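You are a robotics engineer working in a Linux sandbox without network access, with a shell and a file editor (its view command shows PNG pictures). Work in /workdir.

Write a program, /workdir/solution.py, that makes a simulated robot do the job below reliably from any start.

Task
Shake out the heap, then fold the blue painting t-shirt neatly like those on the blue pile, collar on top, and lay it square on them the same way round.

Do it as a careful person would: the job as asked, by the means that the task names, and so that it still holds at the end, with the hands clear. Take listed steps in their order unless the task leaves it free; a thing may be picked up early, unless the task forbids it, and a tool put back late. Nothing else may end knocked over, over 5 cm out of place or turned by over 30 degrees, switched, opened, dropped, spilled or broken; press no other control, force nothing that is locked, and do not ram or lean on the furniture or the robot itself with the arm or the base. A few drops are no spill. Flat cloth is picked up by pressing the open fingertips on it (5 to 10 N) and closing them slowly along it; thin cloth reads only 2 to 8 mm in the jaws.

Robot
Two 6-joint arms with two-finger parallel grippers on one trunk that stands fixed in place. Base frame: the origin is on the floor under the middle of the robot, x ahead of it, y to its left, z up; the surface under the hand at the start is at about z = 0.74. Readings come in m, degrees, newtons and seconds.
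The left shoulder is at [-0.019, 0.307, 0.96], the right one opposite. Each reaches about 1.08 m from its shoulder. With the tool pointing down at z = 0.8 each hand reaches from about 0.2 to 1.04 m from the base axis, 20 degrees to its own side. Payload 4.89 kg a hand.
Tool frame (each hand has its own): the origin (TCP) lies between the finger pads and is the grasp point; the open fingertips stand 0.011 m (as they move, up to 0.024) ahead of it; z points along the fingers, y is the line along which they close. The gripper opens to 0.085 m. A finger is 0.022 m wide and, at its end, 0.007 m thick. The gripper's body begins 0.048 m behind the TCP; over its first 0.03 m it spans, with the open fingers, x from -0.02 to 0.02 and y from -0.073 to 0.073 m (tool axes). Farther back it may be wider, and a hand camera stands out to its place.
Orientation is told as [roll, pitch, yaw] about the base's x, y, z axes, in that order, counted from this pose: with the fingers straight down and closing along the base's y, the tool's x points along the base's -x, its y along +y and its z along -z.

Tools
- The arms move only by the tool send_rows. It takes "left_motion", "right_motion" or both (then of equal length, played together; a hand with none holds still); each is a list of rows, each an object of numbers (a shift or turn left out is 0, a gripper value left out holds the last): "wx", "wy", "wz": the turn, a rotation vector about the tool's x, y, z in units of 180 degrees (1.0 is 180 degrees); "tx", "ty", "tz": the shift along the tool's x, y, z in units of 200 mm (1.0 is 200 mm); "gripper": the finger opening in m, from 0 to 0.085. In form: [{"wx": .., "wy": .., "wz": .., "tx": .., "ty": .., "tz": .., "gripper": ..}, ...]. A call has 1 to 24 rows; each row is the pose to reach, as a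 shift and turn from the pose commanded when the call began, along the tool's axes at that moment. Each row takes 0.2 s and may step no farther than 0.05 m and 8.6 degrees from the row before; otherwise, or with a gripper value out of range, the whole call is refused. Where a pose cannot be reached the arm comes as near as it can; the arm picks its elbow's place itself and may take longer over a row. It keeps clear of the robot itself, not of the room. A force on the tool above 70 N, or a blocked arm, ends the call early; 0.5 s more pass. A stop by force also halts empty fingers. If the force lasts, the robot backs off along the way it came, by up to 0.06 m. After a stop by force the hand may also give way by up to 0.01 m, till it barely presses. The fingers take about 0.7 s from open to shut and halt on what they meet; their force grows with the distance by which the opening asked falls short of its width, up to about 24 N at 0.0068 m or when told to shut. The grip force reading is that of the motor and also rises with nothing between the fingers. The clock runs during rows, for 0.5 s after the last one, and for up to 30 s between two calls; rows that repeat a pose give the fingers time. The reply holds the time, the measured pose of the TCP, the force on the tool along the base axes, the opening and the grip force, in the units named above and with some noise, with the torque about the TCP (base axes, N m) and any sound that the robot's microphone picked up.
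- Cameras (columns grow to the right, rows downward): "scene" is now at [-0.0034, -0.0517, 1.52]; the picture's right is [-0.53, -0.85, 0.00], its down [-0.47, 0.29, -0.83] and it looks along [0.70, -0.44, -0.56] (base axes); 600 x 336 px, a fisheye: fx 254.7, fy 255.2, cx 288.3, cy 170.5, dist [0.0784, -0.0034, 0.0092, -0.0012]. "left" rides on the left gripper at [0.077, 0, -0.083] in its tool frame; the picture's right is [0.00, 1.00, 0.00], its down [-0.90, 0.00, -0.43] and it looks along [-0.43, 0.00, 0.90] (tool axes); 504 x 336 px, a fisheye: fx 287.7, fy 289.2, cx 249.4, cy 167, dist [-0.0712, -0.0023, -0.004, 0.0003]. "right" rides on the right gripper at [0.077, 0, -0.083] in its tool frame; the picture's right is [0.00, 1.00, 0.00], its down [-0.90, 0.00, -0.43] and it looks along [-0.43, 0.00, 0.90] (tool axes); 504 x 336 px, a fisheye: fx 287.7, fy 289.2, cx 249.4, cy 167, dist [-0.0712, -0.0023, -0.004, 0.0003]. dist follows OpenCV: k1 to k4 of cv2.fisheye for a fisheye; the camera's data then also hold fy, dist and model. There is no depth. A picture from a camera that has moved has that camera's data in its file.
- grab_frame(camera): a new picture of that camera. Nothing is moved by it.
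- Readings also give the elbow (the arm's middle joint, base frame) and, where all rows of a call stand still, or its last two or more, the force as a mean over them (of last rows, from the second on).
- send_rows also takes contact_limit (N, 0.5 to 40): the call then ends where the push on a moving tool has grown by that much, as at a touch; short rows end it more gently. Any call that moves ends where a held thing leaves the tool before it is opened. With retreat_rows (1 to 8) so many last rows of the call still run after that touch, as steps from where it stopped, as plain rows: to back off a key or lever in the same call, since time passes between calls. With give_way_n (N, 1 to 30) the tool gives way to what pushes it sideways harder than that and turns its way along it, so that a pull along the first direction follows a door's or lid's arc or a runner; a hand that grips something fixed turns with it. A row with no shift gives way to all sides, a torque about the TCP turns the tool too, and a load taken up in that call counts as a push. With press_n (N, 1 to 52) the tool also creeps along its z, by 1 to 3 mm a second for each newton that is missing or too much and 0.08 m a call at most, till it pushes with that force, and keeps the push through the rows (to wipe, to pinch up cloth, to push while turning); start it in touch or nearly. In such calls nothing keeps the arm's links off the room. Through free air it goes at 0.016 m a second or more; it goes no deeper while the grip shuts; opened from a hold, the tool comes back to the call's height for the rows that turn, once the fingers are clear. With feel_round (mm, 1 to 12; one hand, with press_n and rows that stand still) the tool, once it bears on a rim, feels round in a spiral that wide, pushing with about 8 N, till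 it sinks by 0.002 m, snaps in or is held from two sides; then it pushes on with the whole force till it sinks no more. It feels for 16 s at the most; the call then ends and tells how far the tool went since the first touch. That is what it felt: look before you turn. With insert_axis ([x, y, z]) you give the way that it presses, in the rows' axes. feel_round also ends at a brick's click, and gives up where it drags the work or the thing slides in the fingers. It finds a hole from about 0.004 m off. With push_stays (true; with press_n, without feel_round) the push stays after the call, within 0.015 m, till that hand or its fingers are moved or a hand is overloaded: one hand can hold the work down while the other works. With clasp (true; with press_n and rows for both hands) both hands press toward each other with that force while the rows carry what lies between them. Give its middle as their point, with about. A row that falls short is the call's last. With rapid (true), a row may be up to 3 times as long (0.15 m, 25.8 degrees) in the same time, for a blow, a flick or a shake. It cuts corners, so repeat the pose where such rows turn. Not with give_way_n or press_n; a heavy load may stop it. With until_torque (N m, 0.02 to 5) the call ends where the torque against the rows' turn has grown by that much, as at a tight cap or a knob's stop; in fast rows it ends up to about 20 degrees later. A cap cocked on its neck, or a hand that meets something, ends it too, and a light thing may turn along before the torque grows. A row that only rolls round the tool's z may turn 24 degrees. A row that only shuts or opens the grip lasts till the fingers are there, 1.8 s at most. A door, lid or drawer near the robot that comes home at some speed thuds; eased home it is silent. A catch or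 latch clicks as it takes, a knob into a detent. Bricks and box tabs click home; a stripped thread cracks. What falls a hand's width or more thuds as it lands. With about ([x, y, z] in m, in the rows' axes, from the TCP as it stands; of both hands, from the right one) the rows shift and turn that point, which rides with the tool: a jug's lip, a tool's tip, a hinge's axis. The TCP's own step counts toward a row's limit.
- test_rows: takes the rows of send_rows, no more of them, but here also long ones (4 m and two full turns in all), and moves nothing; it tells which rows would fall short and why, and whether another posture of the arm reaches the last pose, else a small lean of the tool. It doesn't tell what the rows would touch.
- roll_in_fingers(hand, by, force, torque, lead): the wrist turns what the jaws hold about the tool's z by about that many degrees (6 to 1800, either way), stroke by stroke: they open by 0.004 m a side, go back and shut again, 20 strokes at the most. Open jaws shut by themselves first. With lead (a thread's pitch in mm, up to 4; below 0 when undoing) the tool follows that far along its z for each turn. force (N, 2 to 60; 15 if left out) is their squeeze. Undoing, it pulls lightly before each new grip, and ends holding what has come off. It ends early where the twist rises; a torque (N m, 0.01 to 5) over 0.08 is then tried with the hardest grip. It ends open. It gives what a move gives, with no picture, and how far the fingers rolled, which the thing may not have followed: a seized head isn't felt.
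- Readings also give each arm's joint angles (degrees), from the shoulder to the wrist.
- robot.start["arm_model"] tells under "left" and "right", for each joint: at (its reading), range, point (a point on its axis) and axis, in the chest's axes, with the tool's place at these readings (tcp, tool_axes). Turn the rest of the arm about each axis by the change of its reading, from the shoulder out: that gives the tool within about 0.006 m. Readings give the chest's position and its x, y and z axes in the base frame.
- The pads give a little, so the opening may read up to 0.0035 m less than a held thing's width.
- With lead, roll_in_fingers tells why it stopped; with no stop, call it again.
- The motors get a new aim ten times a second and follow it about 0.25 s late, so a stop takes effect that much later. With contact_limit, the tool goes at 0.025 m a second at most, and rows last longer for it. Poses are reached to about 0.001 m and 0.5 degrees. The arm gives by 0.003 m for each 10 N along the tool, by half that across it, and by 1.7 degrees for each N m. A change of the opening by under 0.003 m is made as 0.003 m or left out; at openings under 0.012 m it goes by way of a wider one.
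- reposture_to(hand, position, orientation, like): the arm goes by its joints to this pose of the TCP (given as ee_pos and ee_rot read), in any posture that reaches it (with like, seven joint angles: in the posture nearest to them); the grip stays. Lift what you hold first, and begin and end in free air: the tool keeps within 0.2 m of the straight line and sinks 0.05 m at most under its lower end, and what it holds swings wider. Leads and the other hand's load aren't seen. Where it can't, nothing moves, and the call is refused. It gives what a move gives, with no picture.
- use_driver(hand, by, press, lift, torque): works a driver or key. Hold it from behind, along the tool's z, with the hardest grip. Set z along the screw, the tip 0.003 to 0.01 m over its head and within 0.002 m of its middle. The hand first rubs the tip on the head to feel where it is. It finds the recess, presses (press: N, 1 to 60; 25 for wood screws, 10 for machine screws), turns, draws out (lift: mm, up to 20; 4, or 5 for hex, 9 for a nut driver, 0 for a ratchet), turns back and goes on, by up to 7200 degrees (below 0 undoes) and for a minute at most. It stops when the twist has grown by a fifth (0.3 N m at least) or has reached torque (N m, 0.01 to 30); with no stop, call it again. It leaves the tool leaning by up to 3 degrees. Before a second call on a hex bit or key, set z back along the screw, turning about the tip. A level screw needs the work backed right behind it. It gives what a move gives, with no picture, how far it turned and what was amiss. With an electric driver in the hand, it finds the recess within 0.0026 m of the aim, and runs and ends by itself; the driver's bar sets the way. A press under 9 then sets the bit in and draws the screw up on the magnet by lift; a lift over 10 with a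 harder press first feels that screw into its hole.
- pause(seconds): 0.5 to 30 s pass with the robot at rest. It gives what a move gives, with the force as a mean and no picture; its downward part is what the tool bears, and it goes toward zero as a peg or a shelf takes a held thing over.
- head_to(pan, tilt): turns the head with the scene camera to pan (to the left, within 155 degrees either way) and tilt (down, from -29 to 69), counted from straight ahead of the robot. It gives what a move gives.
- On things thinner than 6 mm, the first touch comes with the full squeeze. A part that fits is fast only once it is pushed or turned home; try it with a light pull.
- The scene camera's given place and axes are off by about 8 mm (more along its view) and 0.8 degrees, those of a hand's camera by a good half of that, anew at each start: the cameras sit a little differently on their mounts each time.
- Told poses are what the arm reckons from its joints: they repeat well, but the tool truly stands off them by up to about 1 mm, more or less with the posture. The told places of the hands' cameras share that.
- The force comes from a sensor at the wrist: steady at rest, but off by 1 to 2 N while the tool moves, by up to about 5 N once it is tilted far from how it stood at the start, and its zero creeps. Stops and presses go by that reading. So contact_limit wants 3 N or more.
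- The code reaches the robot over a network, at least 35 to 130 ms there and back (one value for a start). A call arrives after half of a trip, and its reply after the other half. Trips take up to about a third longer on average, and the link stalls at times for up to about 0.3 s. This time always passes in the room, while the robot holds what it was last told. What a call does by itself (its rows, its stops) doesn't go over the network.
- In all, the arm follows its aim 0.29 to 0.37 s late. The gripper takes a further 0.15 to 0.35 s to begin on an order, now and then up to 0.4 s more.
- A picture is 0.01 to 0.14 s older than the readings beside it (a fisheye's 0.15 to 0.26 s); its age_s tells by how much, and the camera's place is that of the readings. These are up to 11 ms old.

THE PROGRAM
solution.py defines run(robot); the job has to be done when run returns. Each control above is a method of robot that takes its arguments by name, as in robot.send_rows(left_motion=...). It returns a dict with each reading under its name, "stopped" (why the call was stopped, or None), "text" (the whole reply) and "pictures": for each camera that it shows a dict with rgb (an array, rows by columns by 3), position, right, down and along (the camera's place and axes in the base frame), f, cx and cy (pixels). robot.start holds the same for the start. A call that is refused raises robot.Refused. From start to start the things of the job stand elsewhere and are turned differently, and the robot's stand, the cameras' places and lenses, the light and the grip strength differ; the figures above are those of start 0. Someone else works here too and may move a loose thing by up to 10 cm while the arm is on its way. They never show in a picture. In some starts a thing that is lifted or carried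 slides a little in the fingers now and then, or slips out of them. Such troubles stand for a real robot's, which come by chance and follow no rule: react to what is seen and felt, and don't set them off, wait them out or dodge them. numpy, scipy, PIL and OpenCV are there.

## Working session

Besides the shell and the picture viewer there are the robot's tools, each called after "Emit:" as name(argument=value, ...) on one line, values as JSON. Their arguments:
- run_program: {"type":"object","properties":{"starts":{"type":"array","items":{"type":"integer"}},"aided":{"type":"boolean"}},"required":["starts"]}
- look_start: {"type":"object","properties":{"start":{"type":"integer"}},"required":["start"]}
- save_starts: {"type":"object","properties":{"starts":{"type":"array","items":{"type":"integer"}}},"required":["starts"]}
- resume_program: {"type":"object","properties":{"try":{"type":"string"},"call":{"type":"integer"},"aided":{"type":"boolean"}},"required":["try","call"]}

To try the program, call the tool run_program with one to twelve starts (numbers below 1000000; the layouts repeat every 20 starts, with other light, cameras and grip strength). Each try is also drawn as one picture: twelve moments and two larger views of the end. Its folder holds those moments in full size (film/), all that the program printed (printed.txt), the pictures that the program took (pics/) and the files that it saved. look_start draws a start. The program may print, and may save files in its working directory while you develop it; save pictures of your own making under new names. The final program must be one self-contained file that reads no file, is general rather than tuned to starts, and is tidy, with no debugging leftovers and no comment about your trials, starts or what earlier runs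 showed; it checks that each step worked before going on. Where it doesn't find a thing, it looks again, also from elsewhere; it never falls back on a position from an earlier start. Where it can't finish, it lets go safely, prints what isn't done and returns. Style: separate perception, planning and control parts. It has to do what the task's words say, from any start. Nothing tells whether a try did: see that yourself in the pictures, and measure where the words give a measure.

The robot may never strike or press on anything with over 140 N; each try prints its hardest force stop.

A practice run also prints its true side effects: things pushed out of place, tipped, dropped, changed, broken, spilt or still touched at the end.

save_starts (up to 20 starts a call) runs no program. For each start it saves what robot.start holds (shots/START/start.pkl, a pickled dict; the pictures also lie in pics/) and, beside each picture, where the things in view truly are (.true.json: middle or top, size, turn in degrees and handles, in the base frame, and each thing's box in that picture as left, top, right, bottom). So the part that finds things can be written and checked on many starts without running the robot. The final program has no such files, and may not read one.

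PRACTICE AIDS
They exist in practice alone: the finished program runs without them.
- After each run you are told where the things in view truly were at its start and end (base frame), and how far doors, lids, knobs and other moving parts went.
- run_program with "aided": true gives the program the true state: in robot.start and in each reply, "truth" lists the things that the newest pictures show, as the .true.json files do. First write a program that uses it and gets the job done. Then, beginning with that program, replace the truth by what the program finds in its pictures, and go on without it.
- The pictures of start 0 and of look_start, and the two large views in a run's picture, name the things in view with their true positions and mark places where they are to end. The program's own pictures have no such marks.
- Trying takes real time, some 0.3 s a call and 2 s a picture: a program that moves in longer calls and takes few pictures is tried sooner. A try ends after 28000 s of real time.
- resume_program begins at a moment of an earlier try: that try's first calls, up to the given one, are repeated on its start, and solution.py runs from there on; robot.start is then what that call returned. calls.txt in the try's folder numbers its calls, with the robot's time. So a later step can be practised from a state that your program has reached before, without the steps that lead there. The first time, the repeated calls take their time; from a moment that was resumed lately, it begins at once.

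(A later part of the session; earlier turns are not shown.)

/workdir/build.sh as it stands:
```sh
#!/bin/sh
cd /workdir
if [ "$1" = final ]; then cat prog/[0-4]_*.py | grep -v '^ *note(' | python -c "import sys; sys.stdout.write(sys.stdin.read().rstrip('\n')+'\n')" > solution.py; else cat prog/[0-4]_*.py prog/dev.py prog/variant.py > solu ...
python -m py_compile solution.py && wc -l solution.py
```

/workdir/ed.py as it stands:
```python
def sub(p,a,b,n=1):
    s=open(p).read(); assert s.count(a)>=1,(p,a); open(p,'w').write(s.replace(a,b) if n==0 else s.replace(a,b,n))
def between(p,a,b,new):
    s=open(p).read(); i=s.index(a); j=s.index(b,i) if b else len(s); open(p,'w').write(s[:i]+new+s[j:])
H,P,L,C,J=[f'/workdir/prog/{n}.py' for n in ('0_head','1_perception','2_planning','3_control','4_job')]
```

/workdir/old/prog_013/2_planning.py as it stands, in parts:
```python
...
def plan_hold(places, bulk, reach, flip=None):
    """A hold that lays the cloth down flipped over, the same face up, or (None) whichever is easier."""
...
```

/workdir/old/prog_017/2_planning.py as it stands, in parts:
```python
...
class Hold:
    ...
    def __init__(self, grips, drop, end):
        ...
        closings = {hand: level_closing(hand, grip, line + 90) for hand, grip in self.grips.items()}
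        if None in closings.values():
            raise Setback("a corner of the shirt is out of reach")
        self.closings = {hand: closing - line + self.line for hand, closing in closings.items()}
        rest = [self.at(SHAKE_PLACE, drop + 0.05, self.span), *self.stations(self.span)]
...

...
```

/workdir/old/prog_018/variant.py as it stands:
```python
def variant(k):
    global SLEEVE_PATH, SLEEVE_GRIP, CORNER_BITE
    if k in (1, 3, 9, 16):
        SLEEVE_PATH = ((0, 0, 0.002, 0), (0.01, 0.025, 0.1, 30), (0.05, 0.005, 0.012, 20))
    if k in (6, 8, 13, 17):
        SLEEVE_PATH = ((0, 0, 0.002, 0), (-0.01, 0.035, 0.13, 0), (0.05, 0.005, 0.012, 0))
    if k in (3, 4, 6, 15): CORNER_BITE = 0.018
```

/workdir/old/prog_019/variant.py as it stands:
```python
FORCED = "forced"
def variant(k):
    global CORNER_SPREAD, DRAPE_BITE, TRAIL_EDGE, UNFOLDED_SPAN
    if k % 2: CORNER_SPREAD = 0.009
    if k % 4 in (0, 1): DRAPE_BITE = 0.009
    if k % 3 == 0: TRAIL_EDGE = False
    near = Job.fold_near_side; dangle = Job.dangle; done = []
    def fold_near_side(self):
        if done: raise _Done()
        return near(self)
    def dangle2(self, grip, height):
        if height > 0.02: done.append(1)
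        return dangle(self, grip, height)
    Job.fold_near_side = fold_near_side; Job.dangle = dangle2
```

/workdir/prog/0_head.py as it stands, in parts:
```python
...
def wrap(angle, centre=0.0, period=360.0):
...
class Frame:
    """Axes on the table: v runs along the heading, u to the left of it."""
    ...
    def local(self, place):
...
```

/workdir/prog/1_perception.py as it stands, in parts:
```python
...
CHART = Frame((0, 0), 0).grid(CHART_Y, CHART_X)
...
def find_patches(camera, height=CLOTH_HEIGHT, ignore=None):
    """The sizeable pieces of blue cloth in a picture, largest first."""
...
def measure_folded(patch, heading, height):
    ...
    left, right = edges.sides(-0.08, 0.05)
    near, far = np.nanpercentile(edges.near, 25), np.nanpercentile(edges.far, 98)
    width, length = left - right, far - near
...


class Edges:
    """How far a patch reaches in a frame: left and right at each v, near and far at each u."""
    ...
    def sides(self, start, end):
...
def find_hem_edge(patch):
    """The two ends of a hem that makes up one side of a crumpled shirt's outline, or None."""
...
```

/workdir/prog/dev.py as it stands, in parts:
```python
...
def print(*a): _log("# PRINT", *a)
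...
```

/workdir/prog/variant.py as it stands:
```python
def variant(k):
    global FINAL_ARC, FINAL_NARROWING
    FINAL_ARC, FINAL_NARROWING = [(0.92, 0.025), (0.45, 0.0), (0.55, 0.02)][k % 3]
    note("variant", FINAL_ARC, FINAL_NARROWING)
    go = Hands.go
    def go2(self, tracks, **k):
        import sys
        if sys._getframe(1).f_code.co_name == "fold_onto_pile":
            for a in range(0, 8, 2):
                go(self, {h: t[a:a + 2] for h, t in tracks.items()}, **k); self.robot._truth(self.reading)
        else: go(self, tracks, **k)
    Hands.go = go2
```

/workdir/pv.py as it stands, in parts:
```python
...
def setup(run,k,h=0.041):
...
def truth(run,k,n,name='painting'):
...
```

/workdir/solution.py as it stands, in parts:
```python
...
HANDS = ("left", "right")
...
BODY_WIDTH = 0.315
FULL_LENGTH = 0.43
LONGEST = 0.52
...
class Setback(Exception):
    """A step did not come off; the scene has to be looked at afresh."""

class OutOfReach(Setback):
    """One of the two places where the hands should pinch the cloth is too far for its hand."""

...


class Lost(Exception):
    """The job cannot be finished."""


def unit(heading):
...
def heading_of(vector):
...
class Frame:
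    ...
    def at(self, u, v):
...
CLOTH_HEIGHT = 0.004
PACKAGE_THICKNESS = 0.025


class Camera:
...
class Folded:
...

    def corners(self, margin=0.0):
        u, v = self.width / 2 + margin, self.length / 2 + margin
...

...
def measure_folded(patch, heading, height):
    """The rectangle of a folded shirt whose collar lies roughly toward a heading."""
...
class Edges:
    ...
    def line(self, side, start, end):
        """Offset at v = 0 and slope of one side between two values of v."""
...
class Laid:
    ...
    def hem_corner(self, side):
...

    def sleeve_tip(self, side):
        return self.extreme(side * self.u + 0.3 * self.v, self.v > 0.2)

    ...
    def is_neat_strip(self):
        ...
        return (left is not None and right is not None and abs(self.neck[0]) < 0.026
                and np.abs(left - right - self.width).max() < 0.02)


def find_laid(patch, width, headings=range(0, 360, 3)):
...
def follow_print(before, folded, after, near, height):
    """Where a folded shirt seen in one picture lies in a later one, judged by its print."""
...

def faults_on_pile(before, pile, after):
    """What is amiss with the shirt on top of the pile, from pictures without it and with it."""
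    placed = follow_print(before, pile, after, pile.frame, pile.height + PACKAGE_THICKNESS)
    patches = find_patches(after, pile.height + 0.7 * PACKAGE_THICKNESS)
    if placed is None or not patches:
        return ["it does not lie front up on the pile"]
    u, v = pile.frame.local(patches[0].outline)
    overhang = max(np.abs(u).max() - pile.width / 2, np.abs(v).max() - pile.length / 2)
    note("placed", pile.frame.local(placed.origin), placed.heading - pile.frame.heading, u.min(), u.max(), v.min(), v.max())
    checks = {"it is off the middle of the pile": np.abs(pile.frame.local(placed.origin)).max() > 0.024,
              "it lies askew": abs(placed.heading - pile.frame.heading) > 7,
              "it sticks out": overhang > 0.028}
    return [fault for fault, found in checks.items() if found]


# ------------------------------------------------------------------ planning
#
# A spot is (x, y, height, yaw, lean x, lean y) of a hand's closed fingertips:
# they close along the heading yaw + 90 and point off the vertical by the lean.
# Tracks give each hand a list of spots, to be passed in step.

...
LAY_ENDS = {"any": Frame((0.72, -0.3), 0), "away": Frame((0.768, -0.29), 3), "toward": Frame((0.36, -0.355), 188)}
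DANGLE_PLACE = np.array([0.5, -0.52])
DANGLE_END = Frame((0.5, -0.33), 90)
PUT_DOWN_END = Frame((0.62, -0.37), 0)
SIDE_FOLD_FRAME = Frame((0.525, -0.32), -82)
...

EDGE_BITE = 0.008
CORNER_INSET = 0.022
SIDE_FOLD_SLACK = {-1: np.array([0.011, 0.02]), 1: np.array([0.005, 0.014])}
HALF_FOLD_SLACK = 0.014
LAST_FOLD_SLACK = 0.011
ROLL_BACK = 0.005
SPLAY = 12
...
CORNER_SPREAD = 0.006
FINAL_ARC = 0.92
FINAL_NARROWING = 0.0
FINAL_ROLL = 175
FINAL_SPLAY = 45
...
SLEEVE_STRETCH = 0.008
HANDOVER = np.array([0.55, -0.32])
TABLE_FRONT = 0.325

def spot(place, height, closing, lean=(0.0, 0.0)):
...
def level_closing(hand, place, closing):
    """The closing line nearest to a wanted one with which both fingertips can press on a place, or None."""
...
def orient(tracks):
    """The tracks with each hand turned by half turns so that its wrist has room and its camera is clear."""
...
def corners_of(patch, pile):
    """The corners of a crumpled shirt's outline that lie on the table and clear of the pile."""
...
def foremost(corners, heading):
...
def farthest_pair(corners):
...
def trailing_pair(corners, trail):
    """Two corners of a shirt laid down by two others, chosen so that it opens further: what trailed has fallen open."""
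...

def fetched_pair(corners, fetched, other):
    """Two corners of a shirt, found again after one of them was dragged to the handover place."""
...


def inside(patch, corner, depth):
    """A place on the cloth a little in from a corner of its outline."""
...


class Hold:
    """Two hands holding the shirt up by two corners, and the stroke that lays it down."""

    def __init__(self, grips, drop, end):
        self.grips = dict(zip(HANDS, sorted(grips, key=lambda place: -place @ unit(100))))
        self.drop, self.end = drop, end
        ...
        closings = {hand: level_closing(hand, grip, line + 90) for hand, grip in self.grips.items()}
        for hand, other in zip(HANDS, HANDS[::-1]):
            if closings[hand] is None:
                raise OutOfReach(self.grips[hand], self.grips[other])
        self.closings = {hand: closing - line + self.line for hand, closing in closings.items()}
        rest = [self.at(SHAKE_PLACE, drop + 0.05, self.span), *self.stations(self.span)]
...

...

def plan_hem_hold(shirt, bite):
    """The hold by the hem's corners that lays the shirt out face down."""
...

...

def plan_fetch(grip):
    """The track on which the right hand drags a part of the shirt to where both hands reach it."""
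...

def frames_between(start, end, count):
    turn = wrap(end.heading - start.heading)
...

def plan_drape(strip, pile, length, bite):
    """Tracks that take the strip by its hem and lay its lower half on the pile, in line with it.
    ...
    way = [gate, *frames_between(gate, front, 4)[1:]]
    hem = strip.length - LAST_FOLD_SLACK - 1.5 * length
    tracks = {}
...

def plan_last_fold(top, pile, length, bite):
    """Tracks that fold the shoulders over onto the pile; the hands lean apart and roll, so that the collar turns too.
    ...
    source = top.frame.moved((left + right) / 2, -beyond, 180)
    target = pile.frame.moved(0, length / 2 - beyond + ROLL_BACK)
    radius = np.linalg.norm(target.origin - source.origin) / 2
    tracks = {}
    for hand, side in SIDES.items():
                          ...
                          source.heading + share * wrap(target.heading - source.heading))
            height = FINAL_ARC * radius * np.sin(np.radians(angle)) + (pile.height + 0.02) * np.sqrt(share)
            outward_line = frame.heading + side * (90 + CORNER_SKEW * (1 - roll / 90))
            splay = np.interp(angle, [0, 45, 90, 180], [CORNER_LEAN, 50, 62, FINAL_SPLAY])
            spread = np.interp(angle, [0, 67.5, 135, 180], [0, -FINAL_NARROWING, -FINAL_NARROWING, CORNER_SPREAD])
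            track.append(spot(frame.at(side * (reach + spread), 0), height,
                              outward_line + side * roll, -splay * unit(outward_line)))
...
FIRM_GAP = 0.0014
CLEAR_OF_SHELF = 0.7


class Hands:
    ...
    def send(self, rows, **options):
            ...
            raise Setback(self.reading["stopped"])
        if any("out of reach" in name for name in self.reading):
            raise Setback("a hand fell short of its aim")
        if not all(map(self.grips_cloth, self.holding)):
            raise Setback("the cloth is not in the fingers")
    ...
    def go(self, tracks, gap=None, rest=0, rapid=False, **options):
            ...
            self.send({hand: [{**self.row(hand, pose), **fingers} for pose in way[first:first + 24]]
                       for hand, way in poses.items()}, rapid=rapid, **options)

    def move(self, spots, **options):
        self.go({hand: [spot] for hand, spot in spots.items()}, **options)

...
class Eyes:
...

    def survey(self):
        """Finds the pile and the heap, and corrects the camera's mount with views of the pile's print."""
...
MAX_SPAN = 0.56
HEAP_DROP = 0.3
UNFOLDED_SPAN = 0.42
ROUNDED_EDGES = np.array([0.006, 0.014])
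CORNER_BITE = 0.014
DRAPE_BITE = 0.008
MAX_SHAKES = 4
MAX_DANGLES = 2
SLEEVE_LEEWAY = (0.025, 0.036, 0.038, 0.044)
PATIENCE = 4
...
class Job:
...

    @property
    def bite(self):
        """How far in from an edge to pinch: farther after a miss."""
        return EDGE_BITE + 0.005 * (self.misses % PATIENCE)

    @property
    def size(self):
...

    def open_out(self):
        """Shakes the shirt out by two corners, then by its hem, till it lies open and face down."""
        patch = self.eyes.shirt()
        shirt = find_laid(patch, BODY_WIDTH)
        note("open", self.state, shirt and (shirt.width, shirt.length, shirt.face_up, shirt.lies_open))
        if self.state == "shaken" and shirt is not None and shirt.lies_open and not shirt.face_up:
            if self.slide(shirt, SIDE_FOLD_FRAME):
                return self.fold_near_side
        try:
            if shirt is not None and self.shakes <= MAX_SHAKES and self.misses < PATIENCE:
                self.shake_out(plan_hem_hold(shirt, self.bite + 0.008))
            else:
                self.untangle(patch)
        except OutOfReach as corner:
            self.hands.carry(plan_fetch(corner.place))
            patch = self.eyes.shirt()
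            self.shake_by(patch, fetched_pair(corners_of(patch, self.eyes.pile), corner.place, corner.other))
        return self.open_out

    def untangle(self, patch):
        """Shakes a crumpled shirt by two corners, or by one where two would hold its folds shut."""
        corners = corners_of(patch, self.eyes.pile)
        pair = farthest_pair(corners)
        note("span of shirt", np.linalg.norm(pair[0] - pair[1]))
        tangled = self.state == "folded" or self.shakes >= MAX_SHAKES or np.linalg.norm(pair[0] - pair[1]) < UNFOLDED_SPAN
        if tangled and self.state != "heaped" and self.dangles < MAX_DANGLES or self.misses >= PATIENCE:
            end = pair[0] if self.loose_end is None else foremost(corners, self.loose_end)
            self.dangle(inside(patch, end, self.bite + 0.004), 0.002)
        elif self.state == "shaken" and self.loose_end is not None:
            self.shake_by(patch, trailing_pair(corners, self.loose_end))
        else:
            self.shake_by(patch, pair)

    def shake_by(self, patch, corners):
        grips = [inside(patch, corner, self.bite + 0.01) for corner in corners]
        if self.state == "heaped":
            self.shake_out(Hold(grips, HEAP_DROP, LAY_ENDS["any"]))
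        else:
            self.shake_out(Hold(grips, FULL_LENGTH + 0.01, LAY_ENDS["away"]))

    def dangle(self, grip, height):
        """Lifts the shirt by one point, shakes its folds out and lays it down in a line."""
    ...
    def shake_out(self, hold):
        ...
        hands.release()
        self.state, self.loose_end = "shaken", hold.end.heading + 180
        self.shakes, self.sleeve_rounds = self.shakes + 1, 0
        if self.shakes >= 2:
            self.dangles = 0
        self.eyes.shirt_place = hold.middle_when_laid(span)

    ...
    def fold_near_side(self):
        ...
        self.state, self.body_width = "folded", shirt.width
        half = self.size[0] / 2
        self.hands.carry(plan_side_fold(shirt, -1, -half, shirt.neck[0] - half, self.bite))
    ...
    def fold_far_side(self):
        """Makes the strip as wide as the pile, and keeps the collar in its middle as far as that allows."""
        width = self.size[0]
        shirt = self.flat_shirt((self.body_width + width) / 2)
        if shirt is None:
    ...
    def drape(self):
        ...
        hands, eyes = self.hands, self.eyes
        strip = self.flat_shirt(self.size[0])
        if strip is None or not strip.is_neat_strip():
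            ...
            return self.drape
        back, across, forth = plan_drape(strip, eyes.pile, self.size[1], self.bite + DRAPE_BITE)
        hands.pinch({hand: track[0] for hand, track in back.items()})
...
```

View /workdir/view/s.png

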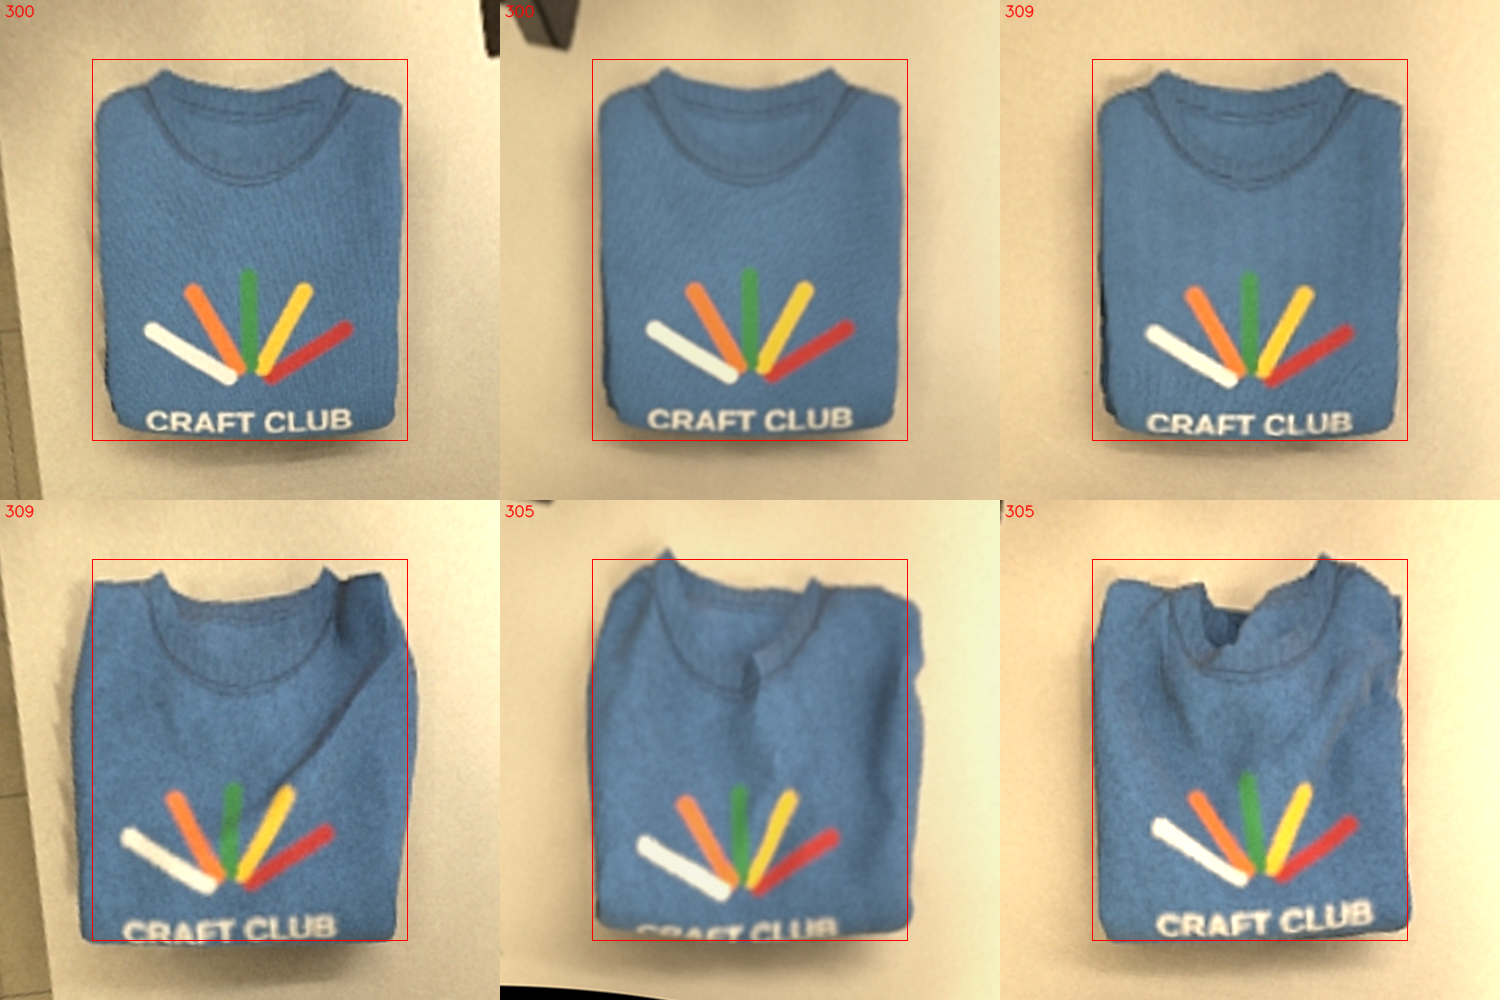

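```bash
cd /workdir && cat > pl2.py <<'E'
from pv import *
import sys
for run in ('021','019','018'):
  for d in sorted(glob.glob(f'runs/{run}_start*')):
    k=d.split('start')[1]
    try: m,p,c=setup(run,k)
    except Exception as e: continue
    t=max(truth(run,k,7,'folded'),key=lambda t:t['centre'][2]); F=Frame(t['centre'][:2],t['yaw']+90)
    pa=min(find_patches(c,0.041),key=lambda q:np.linalg.norm(q.centre-p.frame.origin)); e=Edges(pa,F)
    print(run,k,np.round(np.array([np.nanpercentile(e.near,25),np.nanmedian(e.near),np.nanmedian(e.far),np.nanmean(e.far[abs(e.us)<0.08]),np.nanpercentile(e.far,98),*e.sides(-0.08,0.05),*F.local(p.frame.origin)])*1000,1),round(wrap(p.frame.heading-F.heading),1))
E
python pl2.py
```

```text
021 300 [-109.  -105.    93.    95.1  103.    87.   -87.    -0.8   -3.6] 0.2
021 301 [-113.  -109.    91.    91.3   99.    89.   -83.     2.5   -7. ] 0.5
021 302 [-111.  -107.    93.    93.6  101.    89.   -87.     1.3   -5.1] -1.5
021 303 [-105.  -103.    93.    95.   103.    89.   -85.     2.1   -0.4] -0.1
021 304 [-103.   -99.    93.    94.7  101.4   87.   -85.     0.5   -0.5] 0.5
021 305 [-1.085e+02 -1.040e+02  9.300e+01  9.480e+01  1.030e+02  8.700e+01
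 -8.700e+01 -1.000e-01 -2.400e+00] -0.1
021 309 [-105.  -101.    95.    95.6  103.    87.   -87.    -0.5   -0.9] -0.8
021 310 [-105.  -101.    93.    94.5  101.    89.   -85.     1.6   -1.8] 2.4
021 311 [-107.  -103.    93.    95.1  103.    87.   -87.     0.2   -2.3] 0.5
021 312 [-97.  -95.   93.   94.5 101.   91.  -85.    3.1   2.6] 0.1
021 314 [-107.  -103.    95.    96.2  103.    87.   -87.     0.5   -1. ] 0.4
021 319 [-105.   -99.    93.    93.9  101.    89.   -87.     1.7   -1.8] 0.2
019 101 [-1.11e+02 -1.09e+02  9.20e+01  9.36e+01  1.01e+02  8.70e+01 -8.70e+01
  1.00e-01 -6.20e+00] 0.4
019 102 [-107.  -103.    95.    95.6  103.    91.   -85.     2.3   -2.4] -0.3
019 104 [-107.  -103.    91.    93.2  101.    89.   -85.     0.6   -2.9] 0.1
019 105 [-1.07e+02 -1.04e+02  9.50e+01  9.60e+01  1.03e+02  8.90e+01 -8.70e+01
  1.00e-01 -2.00e+00] -1.0
019 108 [-97.  -95.   95.   95.9 103.   87.  -87.   -0.7   3.6] -1.1
019 110 [-105.  -103.    95.    95.8  103.    87.   -89.    -1.3   -1.1] 1.9
019 111 [-101.   -97.    93.    95.4  103.    85.   -87.    -0.4    0.5] 0.9
019 112 [-109.  -105.    95.    95.8  103.    93.   -85.     3.4   -3.3] -0.2
019 113 [-1.050e+02 -9.900e+01  9.500e+01  9.640e+01  1.035e+02  8.500e+01
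 -8.900e+01 -1.900e+00 -1.000e-01] 0.7
019 114 [-107.  -103.    93.    93.9  101.    85.   -87.    -1.2   -2.1] -0.1
019 118 [-106.5 -103.    95.    95.6  103.    89.   -87.     1.4   -1.3] 0.3
019 119 [-107.  -105.    96.    97.4  105.    87.   -89.    -0.3   -2. ] -0.1
018 0 [-109.  -105.    93.    94.3  103.    87.   -89.    -0.6   -3.8] 0.8
018 1 [-105.   -99.    93.    93.5  101.    87.   -87.     0.4   -2. ] 0.5
018 13 [-107.  -105.    91.    93.1  101.    87.   -87.     0.9   -4. ] 0.2
018 15 [-105.  -103.    93.    95.4  103.    87.   -89.    -0.6   -1.2] 0.0
018 16 [-105.  -101.    95.    95.7  103.    89.   -85.     0.4   -1. ] 1.0
018 17 [-1.030e+02 -1.010e+02  9.500e+01  9.690e+01  1.035e+02  8.900e+01
 -8.500e+01  1.500e+00  1.000e-01] 0.8
018 3 [-113.  -109.    93.    93.6  101.    87.   -87.     0.3   -5.5] -0.5
018 4 [-1.050e+02 -1.010e+02  9.500e+01  9.640e+01  1.034e+02  8.700e+01
 -8.700e+01  6.000e-01  1.000e-01] 1.0
018 6 [-111.  -109.    93.    94.3  101.5   87.   -89.    -0.9   -5.6] 0.7
018 7 [-107.  -103.    95.    95.9  103.    89.   -87.     1.    -1.7] -0.1
018 8 [-1.05e+02 -1.01e+02  9.50e+01  9.65e+01  1.03e+02  8.90e+01 -8.70e+01
  3.00e-01 -1.00e-01] 0.2
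018 9 [-105.  -101.    93.    95.1  103.    89.   -85.     1.6   -1.4] -0.3
```

```bash
cd /workdir && cat > pl2.py <<'E'
from pv import *
import sys
R=[]
for run in ('021','019','018'):
  for d in sorted(glob.glob(f'runs/{run}_start*')):
    k=d.split('start')[1]
    try: m,p,c=setup(run,k)
    except Exception as e: continue
    t=max(truth(run,k,7,'folded'),key=lambda t:t['centre'][2]); F=Frame(t['centre'][:2],t['yaw']+90)
    pa=min(find_patches(c,0.041),key=lambda q:np.linalg.norm(q.centre-p.frame.origin)); e=Edges(pa,F)
    R.append([*np.nanpercentile(e.near,[2,10,25]),F.local(CHART[pa.printed])[1].mean()]); print(run,k,(np.array(R[-1])*1000).round().astype(int),end='; ')
print(np.mean(R,0),np.std(R,0))
E
python pl2.py
```

```text
021 300 [-113 -111 -109  -56]; 021 301 [-115 -113 -113  -60]; 021 302 [-113 -113 -111  -58]; 021 303 [-111 -109 -105  -55]; 021 304 [-111 -107 -103  -53]; 021 305 [-113 -111 -108  -56]; 021 309 [-111 -109 -105  -54]; 021 310 [-111 -109 -105  -54]; 021 311 [-113 -111 -107  -56]; 021 312 [-105 -103  -97  -50]; 021 314 [-111 -109 -107  -55]; 021 319 [-111 -109 -105  -54]; 019 101 [-113 -113 -111  -60]; 019 102 [-111 -111 -107  -55]; 019 104 [-113 -111 -107  -55]; 019 105 [-113 -111 -107  -55]; 019 108 [-105 -103  -97  -50]; 019 110 [-111 -111 -105  -55]; 019 111 [-107 -105 -101  -51]; 019 112 [-111 -111 -109  -56]; 019 113 [-111 -107 -105  -53]; 019 114 [-111 -109 -107  -55]; 019 118 [-111 -109 -106  -55]; 019 119 [-111 -109 -107  -54]; 018 0 [-113 -113 -109  -57]; 018 1 [-111 -107 -105  -54]; 018 13 [-113 -111 -107  -56]; 018 15 [-111 -109 -105  -55]; 018 16 [-111 -109 -105  -53]; 018 17 [-109 -107 -103  -53]; 018 3 [-115 -113 -113  -60]; 018 4 [-111 -109 -105  -53]; 018 6 [-113 -113 -111  -59]; 018 7 [-111 -111 -107  -55]; 018 8 [-109 -107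 -105  -53]; 018 9 [-109 -109 -105  -54]; [-0.11126667 -0.10953889 -0.10625    -0.05495262] [0.00216655 0.00253194 0.00345708 0.00237592]
```

```bash
cd /workdir && grep -h "^# draped" runs/02[01]_start*/log.txt | awk '{print $3,$4,$5,$6,$7}'; grep -h "^# crease" runs/021_start*/log.txt | head -14; cat st.py; sed -n 1,80p mock.py
```

```text
[-0.0039 -0.3270] -1.1458 [0.0870 -0.0910]
[-0.0025 -0.3370] 1.1458 [0.0880 -0.0890]
[-0.0064 -0.3390] 0.0000 [0.0870 -0.0880]
[0.0018 -0.3280] -2.2915 [0.0890 -0.0890]
[0.0064 -0.3310] 0.0000 [0.0900 -0.0930]
[-0.0048 -0.3370] 0.0000 [0.0970 -0.0960]
[-0.0038 -0.3471] 0.0000 [0.0970 -0.0890]
[-0.0071 -0.3491] 1.1448 [0.0970 -0.0970]
[0.0152 -0.3238] -2.2906 [0.0950 -0.0930]
[-0.0000 -0.3371] 0.0000 [0.0940 -0.0930]
[0.0051 -0.3340] 2.2906 [0.0890 -0.0890]
[-0.0131 -0.3330] 3.4336 [0.0890 -0.0890]
[0.0044 -0.3290] 0.0000 [0.0910 -0.0930]
[-0.0190 -0.3289] 3.4364 [0.0910 -0.0950]
[0.0023 -0.3210] 0.0000 [0.0920 -0.0950]
[-0.0105 -0.3308] -1.1458 [0.0910 -0.0870]
[-0.0036 -0.3251] 1.1448 [0.0900 -0.0890]
[-0.0070 -0.3180] 2.2906 [0.0930 -0.0970]
[0.0117 -0.3250] -2.2906 [0.0910 -0.0920]
[0.0070 -0.3099] -3.4364 [0.0930 -0.0900]
[0.0146 -0.3161] -2.2879 [0.0890 -0.0890]
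# crease [-0.1250 -0.1250] [-0.0440 0.4390]
# crease [-0.1300 -0.1143] [-0.0260 0.4290]
# crease [-0.1282 -0.1230] [-0.0320 0.4350]
# crease [-0.1230 -0.1230] [-0.0340 0.4340]
# crease [-0.1270 -0.1270] [-0.0360 0.4340]
# crease [-0.1216 -0.1267] [-0.0440 0.4330]
# crease [-0.1257 -0.1153] [-0.0420 0.4120]
# crease [-0.1225 -0.1173] [-0.0340 0.4330]
# crease [-0.1258 -0.1206] [-0.0220 0.4410]
# crease [-0.1265 -0.1213] [-0.0280 0.4290]
# crease [-0.1210 -0.1210] [-0.0400 0.4310]
# crease [-0.1270 -0.1270] [-0.0410 0.4260]
"""st.py RUN.. : strips after the far fold"""
from pv import *
import sys,cv2
from sheet import sheet
ims=[];L=[]
for run in sys.argv[1:]:
  for d in sorted(glob.glob(f'runs/{run}_start*')):
    k=d.split('start')[1]; s=0; cs=None; prev=None
    for l in open(d+'/log.txt'):
        if l.startswith('   snap'): s=int(l.split()[1])
        if l.startswith('# crease'): cs=s; continue
        if l.startswith('# laid') and cs and s>cs and not ('] 0.2' in l and float(l.split()[-2])>0.22):
            a=find_laid(patch(run,k,cs),0.25,-82+np.arange(-30,31,3)); p=patch(run,k,s); b=find_laid(p,0.184,-82+np.arange(-30,31,3)); cs=None
            if a and b:
                c=a.crease(-1); f=lambda x:np.round(np.array(x)*1000).astype(int)
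                ln=lambda e:(lambda o,sl:[o,o+sl*b.neck[1]])(*b.edges.line(e,0.03,b.length-0.07))
                l_,r_=np.array(ln(b.edges.left)),np.array(ln(b.edges.right))
                bul=lambda side,e:(lambda o,sl:(side*(e-o-sl*b.edges.vs))[(b.edges.vs>0.02)&(b.edges.vs<b.length-0.055)])(*b.edges.line(e,0.03,b.length-0.07))
                print(run,k,s,'near-neck',f(a.neck[0]-c[1]),'tip',f(a.sleeve_tip(1)[0]-a.neck[0]),'width hem,neck',f(l_-r_),'neck',f(b.neck[0]),'bulge',f([bul(1,b.edges.left).min(),bul(1,b.edges.left).max(),bul(-1,b.edges.right).min(),bul(-1,b.edges.right).max()]),b.is_neat_strip())
                g=b.frame.grid(np.arange(0.13,-0.13,-0.0017),np.arange(0.47,-0.03,-0.0017)); im=p.camera.colours(g,0.01)[0]; ims.append((im*170/np.median(im[150:200,60:90,2])).clip(0,255).astype('u1')); L.append(k)
sheet(ims,'view/s.png',12,1,L)
import sys, pickle, numpy as np, os
from scipy.spatial.transform import Rotation as Rot
import kin
class Refused(Exception): pass
def segdist(a,b,c,d):
    t=np.linspace(0,1,12)[:,None]; A=a+(b-a)*t; B=c+(d-c)*t
    return np.linalg.norm(A[:,None]-B[None],axis=2).min()
def caps(h,q):
    p,R,pts,ax=kin.fk(h,q); s=ax[1]*np.sign(ax[1]@(pts[1]-pts[0]))
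    sh=pts[0]+s*0.138; el=pts[2]; elo=el+s*0.131
    w2=pts[4]; w3=w2+ax[4]*(ax[4]@(pts[5]-w2))
    return {'upper':(sh,elo,0.06),'elbow':(el-s*0.04,elo+s*0.04,0.06),'fore':(el,pts[3],0.045),'w1':(pts[3],w2,0.05),'w2':(w2-(w3-w2)*0.35,w3,0.042),'w3':(w3-R[:,2]*0.04,p-R[:,2]*0.13,0.047),
            'grip':(p-R[:,2]*0.07+R[:,1]*0.045,p-R[:,2]*0.07-R[:,1]*0.045,0.028),'cam':(p-R[:,2]*0.09,p-R[:,2]*0.09+R[:,0]*0.08,0.022)}
class Mock:
    Refused=Refused
    def __init__(s,k,truth=None):
        s.start=pickle.load(open(f'/workdir/shots/{k}/start.pkl','rb')); s.truth=truth; s.t=0; s.n=0
        s.q={h:np.array(s.start[h+'_joint angles'])[kin.IDX] for h in ('left','right')}; s.g={'left':.085,'right':.085}
        if truth: s.start['truth']=truth(s)
    def rep(s):
        r=dict(s.start); r['time_s']=s.t; r['pictures']={}; r.pop('arm_model')
        for h in s.q:
            p,R,_,_=kin.fk(h,s.q[h]); r[h+'_ee_pos']=[round(float(v),4) for v in p]; r[h+'_ee_rot']=[round(float(v),2) for v in Rot.from_matrix(R@kin.DOWN.T).as_euler('xyz',degrees=True)]
            r[h+'_joint angles']=[round(float(v),1) for v in np.insert(s.q[h],2,0)]; r[h+'_finger_gap']=max(s.g[h],0.003)
        if s.truth: r['truth']=s.truth(s)
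        return r
    def send_rows(s,left_motion=None,right_motion=None,rapid=False,**kw):
        s.n+=1; M={h:m for h,m in (('left',left_motion),('right',right_motion)) if m}; P={h:kin.fk(h,s.q[h])[:2] for h in M}; msg={}
        n=len(next(iter(M.values()))); assert all(len(m)==n for m in M.values()) and n<=24
        prev={h:(np.zeros(3),np.eye(3)) for h in M}
        for i in range(n):
            for h,m in M.items():
                r=m[i]; t=np.array([r.get(k,0) for k in ('tx','ty','tz')])*0.2; W=Rot.from_rotvec(np.array([r.get(k,0) for k in ('wx','wy','wz')])*np.pi).as_matrix()
                f=3 if rapid else 1
                if np.linalg.norm(t-prev[h][0])>0.05*f+1e-6 or np.degrees(Rot.from_matrix(prev[h][1].T@W).magnitude())>8.6*f: raise Refused(f'step too long {h} row {i}')
                prev[h]=(t,W); p,R=P[h]
                s.q[h],e=kin.ik(h,p+R@t,R@W,s.q[h]); s.g[h]=r.get('gripper',s.g[h])
                if e>0.001: msg[h+' short']=(i,round(e,3),s.q[h].round())
                if min(abs(s.q[h][4]),180-abs(s.q[h][4]))<20: msg[h+' wrist singular']=(i,s.q[h].round())
            C={h:caps(h,s.q[h]) for h in s.q}
            for a,A in C['left'].items():
                for b,B in C['right'].items():
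                    d=segdist(A[0],A[1],B[0],B[1])-A[2]-B[2]
                    if d<0.025 and d<msg.get('close',(9,))[0]: msg['close']=(round(d,3),a,b,i)
            for h in C:
                for a,A in C[h].items():
                    for e in A[:2]:
                        if e[0]>0.28 and e[2]-A[2]<0.75: msg[h+' low']=(a,i,round(e[2]-A[2],3))
                        if e[0]+A[2]>0.84 and e[2]+A[2]>1.33 or e[0]+A[2]>1.04: msg[h+' shelf/wall']=(a,i,e.round(2))
        if msg: print('\ncall',s.n,'t',round(s.t,1),{h:kin.fk(h,s.q[h])[0].round(2) for h in M},msg)
        s.t+=n*0.2+0.6
        return s.rep()
    def grab_frame(s,camera): return {'pictures':{camera:s.start['pictures'][camera]},'text':'','stopped':None}
    def head_to(s,**k): return s.rep()
    def pause(s,seconds): s.t+=seconds; return s.rep()
def load():
    src=open('/workdir/solution.py').read(); os.makedirs('/tmp/mock',exist_ok=True); os.chdir('/tmp/mock')
    if os.path.exists('log.txt'): os.remove('log.txt')
    G={'__name__':'sol'}; exec(compile(src,'solution.py','exec'),G); return G
```

```bash
cd /workdir && cp -r prog old/prog_021b && cat > e25.py <<'E'
from ed import *
# head
between(H,'class OutOfReach(Setback):','class Lost(','')
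# perception
sub(P,'np.nanpercentile(edges.near, 25), np.nanpercentile(edges.far, 98)','np.nanpercentile(edges.near, 2), np.nanpercentile(edges.far, 98)')
sub(P,'np.abs(left - right - self.width).max() < 0.02)','np.abs(left - right - self.width).max() < 0.026)')
sub(P,'''    def sleeve_tip(self, side):''','''    def hem_ends(self):
        return [self.frame.at(*self.hem_corner(side)) for side in (1, -1)]

    def sleeve_tip(self, side):''')
between(P,'def faults_on_pile(',None,'''def faults_on_pile(before, pile, after):
    """What is amiss with the shirt on top of the pile, from pictures without it and with it."""
    placed = follow_print(before, pile, after, pile.frame, pile.height + PACKAGE_THICKNESS)
    patches = find_patches(after, pile.height + 0.8 * PACKAGE_THICKNESS)
    if placed is None or not patches:
        return ["it does not lie front up on the pile"]
    package = measure_folded(patches[0], pile.frame.heading, pile.height + PACKAGE_THICKNESS)
    size = [pile.width, pile.length] + ROUNDED_EDGES
    overhang = np.abs(pile.frame.local(patches[0].outline)).max(1) - size / 2
    loose_end = np.abs(package.frame.local(patches[0].outline)[0]).max() - package.width / 2
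    note("placed", pile.frame.local(placed.origin), placed.heading - pile.frame.heading, overhang, loose_end, package.width, package.length, package.fill)
    checks = {"it is off the middle of the pile": np.abs(pile.frame.local(placed.origin)).max() > 0.024,
              "it lies askew": abs(placed.heading - pile.frame.heading) > 7,
              "it is too large": ([package.width, package.length] - size).max() > 0.03 or overhang.max() > 0.027,
              "a part of it sticks out": loose_end > 0.017,
              "it is not square": package.fill < 0.84}
    return [fault for fault, found in checks.items() if found]


''')
sub(P,'PACKAGE_THICKNESS = 0.025\n','PACKAGE_THICKNESS = 0.025\nROUNDED_EDGES = np.array([0.012, 0.014])\n')
sub(J,'ROUNDED_EDGES = np.array([0.006, 0.014])\n','')
sub(P,'''    def corners(self, margin=0.0):''','''    @property
    def size(self):
        """Width and length with the rounded edges, which lie in shade under the top."""
        return [self.width, self.length] + ROUNDED_EDGES

    def corners(self, margin=0.0):''')
sub(P,'    size = [pile.width, pile.length] + ROUNDED_EDGES\n','')
sub(P,'.max(1) - size / 2','.max(1) - pile.size / 2')
sub(P,'([package.width, package.length] - size).max() > 0.03','([package.width, package.length] - pile.size).max() > 0.028')
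# planning
sub(L,'DANGLE_PLACE = np.array([0.5, -0.52])\nDANGLE_END = Frame((0.5, -0.33), 90)\n','DANGLE_END = Frame((0.5, -0.83), -90)\n')
sub(L,'1: np.array([0.005, 0.014])}','1: np.array([0.005, 0.021])}')
sub(L,'LAST_FOLD_SLACK = 0.011\nROLL_BACK = 0.005','LAST_FOLD_SLACK = 0.004\nROLL_BACK = 0.012')
sub(L,'FINAL_ARC = 0.92\nFINAL_NARROWING = 0.0\n','')
sub(L,'HANDOVER = np.array([0.55, -0.32])\n','')
sub(L,'EDGE_BITE = 0.008\n','HEAP_DROP = 0.3\nFULL_DROP = FULL_LENGTH + 0.01\nEDGE_BITE = 0.008\n')
sub(J,'HEAP_DROP = 0.3\n','')
between(L,'def fetched_pair(','def inside(','')
between(L,'def plan_fetch(','def frames_between(','')
sub(L,'''        for hand, other in zip(HANDS, HANDS[::-1]):
            if closings[hand] is None:
                raise OutOfReach(self.grips[hand], self.grips[other])
''','''        if None in closings.values():
            raise Setback("a corner of the shirt is out of reach")
''')
between(L,'def plan_hem_hold(','def frames_between(','''def plan_hold(patch, corners, bite, drop, end):
    """The hold by two corners of a shirt, or None if the hands cannot take it."""
    try:
        return Hold([inside(patch, corner, bite) for corner in corners], drop, end)
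    except Setback:
        return None


def plan_hem_hold(patch, corners, face_up, bite):
    """The hold by the hem's corners that lays the shirt out face down."""
    left, right = left_first(corners)
    top_faces_robot = (patch.centre - right) @ unit(heading_of(left - right) + 90) > 0
    return plan_hold(patch, corners, bite, FULL_DROP, LAY_ENDS["away" if top_faces_robot != face_up else "toward"])


def plan_dangle(grip, height):
    """Tracks on which the right hand lifts the shirt by one point, and then lays it down in a line."""
    closing = level_closing("right", grip, 90)
    if closing is None:
        raise Lost("the shirt is out of reach")
    start = DANGLE_END.at(0, -LONGEST)
    stops = (grip, height), (grip, height + 0.2), (start, LONGEST + 0.04), (start, LONGEST), (DANGLE_END.origin, 0.02)
    track = orient({"right": [spot(*stop, closing) for stop in stops]})["right"]
    return {"right": track[:3]}, {"right": track[3:]}


''')
sub(L,'dict(zip(HANDS, sorted(grips, key=lambda place: -place @ unit(100))))','dict(zip(HANDS, left_first(grips)))')
sub(L,'class Hold:','''def left_first(places):
    return sorted(places, key=lambda place: -place @ unit(100))


class Hold:''')
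sub(L,'def plan_drape(strip, pile, length, bite):','def plan_drape(strip, pile, bite):')
sub(L,'LAST_FOLD_SLACK - 1.5 * length','LAST_FOLD_SLACK - 1.5 * pile.size[1]')
sub(L,'def plan_last_fold(top, pile, length, bite):','def plan_last_fold(top, pile, bite):')
sub(L,'length / 2 - beyond + ROLL_BACK)\n    radius = np.linalg.norm(target.origin - source.origin) / 2\n','pile.size[1] / 2 - beyond + ROLL_BACK)\n')
sub(L,'            height = FINAL_ARC * radius * np.sin(np.radians(angle)) + (pile.height + 0.02) * np.sqrt(share)\n','            height = np.interp(angle, [0, 45, 90, 157.5, 180], [0, 0.078, *pile.height + np.array([0.08, 0.075, 0.02])])\n')
sub(L,'            spread = np.interp(angle, [0, 67.5, 135, 180], [0, -FINAL_NARROWING, -FINAL_NARROWING, CORNER_SPREAD])\n','')
sub(L,'side * (reach + spread)','side * (reach + share * CORNER_SPREAD)')
# control
sub(C,'''        if any("out of reach" in name for name in self.reading):
            raise Setback("a hand fell short of its aim")
''','')
sub(C,'''                       for hand, way in poses.items()}, rapid=rapid, **options)
''','''                       for hand, way in poses.items()}, rapid=rapid, **options)
        if any(np.linalg.norm(self.pose(hand)[0] - way[-1][0]) > MAX_MISS for hand, way in poses.items()):
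            raise Setback("a hand fell short of its aim")
''')
sub(C,'CLEAR_OF_SHELF = 0.7\n','MAX_MISS = 0.025\nCLEAR_OF_SHELF = 0.7\n')
# job
between(J,'''    @property
    def size(self):''','    def survey(','')
between(J,'    def open_out(self):','    def dangle(self','''    def open_out(self):
        """Shakes the shirt out by two corners, then by its hem, till it lies open and face down."""
        patch = self.eyes.shirt()
        shirt = find_laid(patch, BODY_WIDTH)
        note("open", self.state, shirt and (shirt.width, shirt.length, shirt.face_up, shirt.lies_open))
        if self.state in ("shaken", "laid") and shirt is not None and shirt.lies_open and not shirt.face_up:
            if self.slide(shirt, SIDE_FOLD_FRAME):
                return self.fold_near_side
        corners = corners_of(patch, self.eyes.pile)
        for hold, state in self.holds(patch, shirt, corners):
            if hold is not None and self.misses < PATIENCE:
                self.shake_out(hold)
                self.state = state
                break
        else:
            end = farthest_pair(corners)[0] if self.loose_end is None else foremost(corners, self.loose_end)
            self.dangle(inside(patch, end, self.bite + 0.004), 0.002)
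        return self.open_out

    def holds(self, patch, shirt, corners):
        """Two-handed holds that should open the shirt further, the best first, and the states that they lead to."""
        bite, pair = self.bite + 0.01, farthest_pair(corners)
        note("span of shirt", np.linalg.norm(pair[0] - pair[1]))
        if shirt is not None and self.shakes < MAX_HEM_SHAKES:
            yield plan_hem_hold(patch, shirt.hem_ends(), shirt.face_up, self.bite + 0.008), "laid"
        hem = find_hem_edge(patch) if self.state == "shaken" else None
        note("hem edge", hem and 1)
        if hem is not None:
            yield plan_hem_hold(patch, hem, patch.printed.sum() > 100, bite), "laid"
        if self.state == "heaped":
            yield plan_hold(patch, pair, bite, HEAP_DROP, LAY_ENDS["any"]), "shaken"
        elif self.state == "dangled":
            if np.linalg.norm(pair[0] - pair[1]) > UNFOLDED_SPAN or self.dangles >= MAX_DANGLES:
                yield plan_hold(patch, pair, bite, FULL_DROP, LAY_ENDS["away"]), "shaken"
        elif self.state != "folded" and self.shakes < MAX_SHAKES:
            yield plan_hold(patch, trailing_pair(corners, self.loose_end), bite, FULL_DROP, LAY_ENDS["away"]), "shaken"

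''')
sub(J,'MAX_SHAKES = 4\n','MAX_SHAKES = 4\nMAX_HEM_SHAKES = 7\n')
sub(J,'''        self.state, self.loose_end = "shaken", hold.end.heading + 180
        self.shakes, self.sleeve_rounds = self.shakes + 1, 0
        if self.shakes >= 2:
            self.dangles = 0
''','''        self.loose_end = hold.end.heading + 180
        self.shakes, self.dangles, self.sleeve_rounds = self.shakes + 1, 0, 0
''')
sub(J,'half = self.size[0] / 2','half = self.strip_width / 2')
sub(J,'width = self.size[0]\n','width = self.strip_width\n')
sub(J,'self.flat_shirt(self.size[0])','self.flat_shirt(self.strip_width)')
sub(J,'eyes.pile, self.size[1], ','eyes.pile, ',0)
sub(J,'    def survey(','''    @property
    def strip_width(self):
        return self.eyes.pile.size[0] - SETTLING

    def survey(''')
sub(J,'CORNER_BITE = 0.014\n','SETTLING = 0.006\nCORNER_BITE = 0.014\n')
E
python e25.py && echo 'def variant(k): pass' > prog/variant.py && ./build.sh && grep -n "self.size\|OutOfReach\|DANGLE_PLACE" solution.py; python - <<'E'
# how far are the hands from their aims at the ends of calls? (from logs we lack aims) -> look at press calls
import re,glob
print(open('/workdir/runs/021_start300/log.txt').read()[:200])
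E
grep -h EXTRA runs/02[01]_start*/log.txt | sed -E 's/[-0-9.]+/N/g' | sort | uniq -c | sort -rn | cut -c1-300 | head
```

```text
1409 solution.py
# layout 9
# variant 0.9200 0.0250
[2.0s/1] c1 survey/survey/camera/picture/move 6 stop: None l: [0.4193, 0.3393, 1.0941] [-0.1, 0.0, 0.0] F[0.5, 0.1, -0.2] g0.0851 0.0 r: [0.4499, -0.2503, 1.2241] [0
      1    EXTRA {'left hand out of reach, approached as far as the arm can': 'row N (row N: the arm would meet the other arm; short by N m and N degrees)'}
      1    EXTRA {'left hand out of reach, approached as far as the arm can': 'row N (row N: the arm would meet the other arm; short by N m and N degrees)', 'right hand out of reach, approached as far as the arm can': 'row N (row N: the arm would meet the other arm; short by N m and N degrees)'}
```

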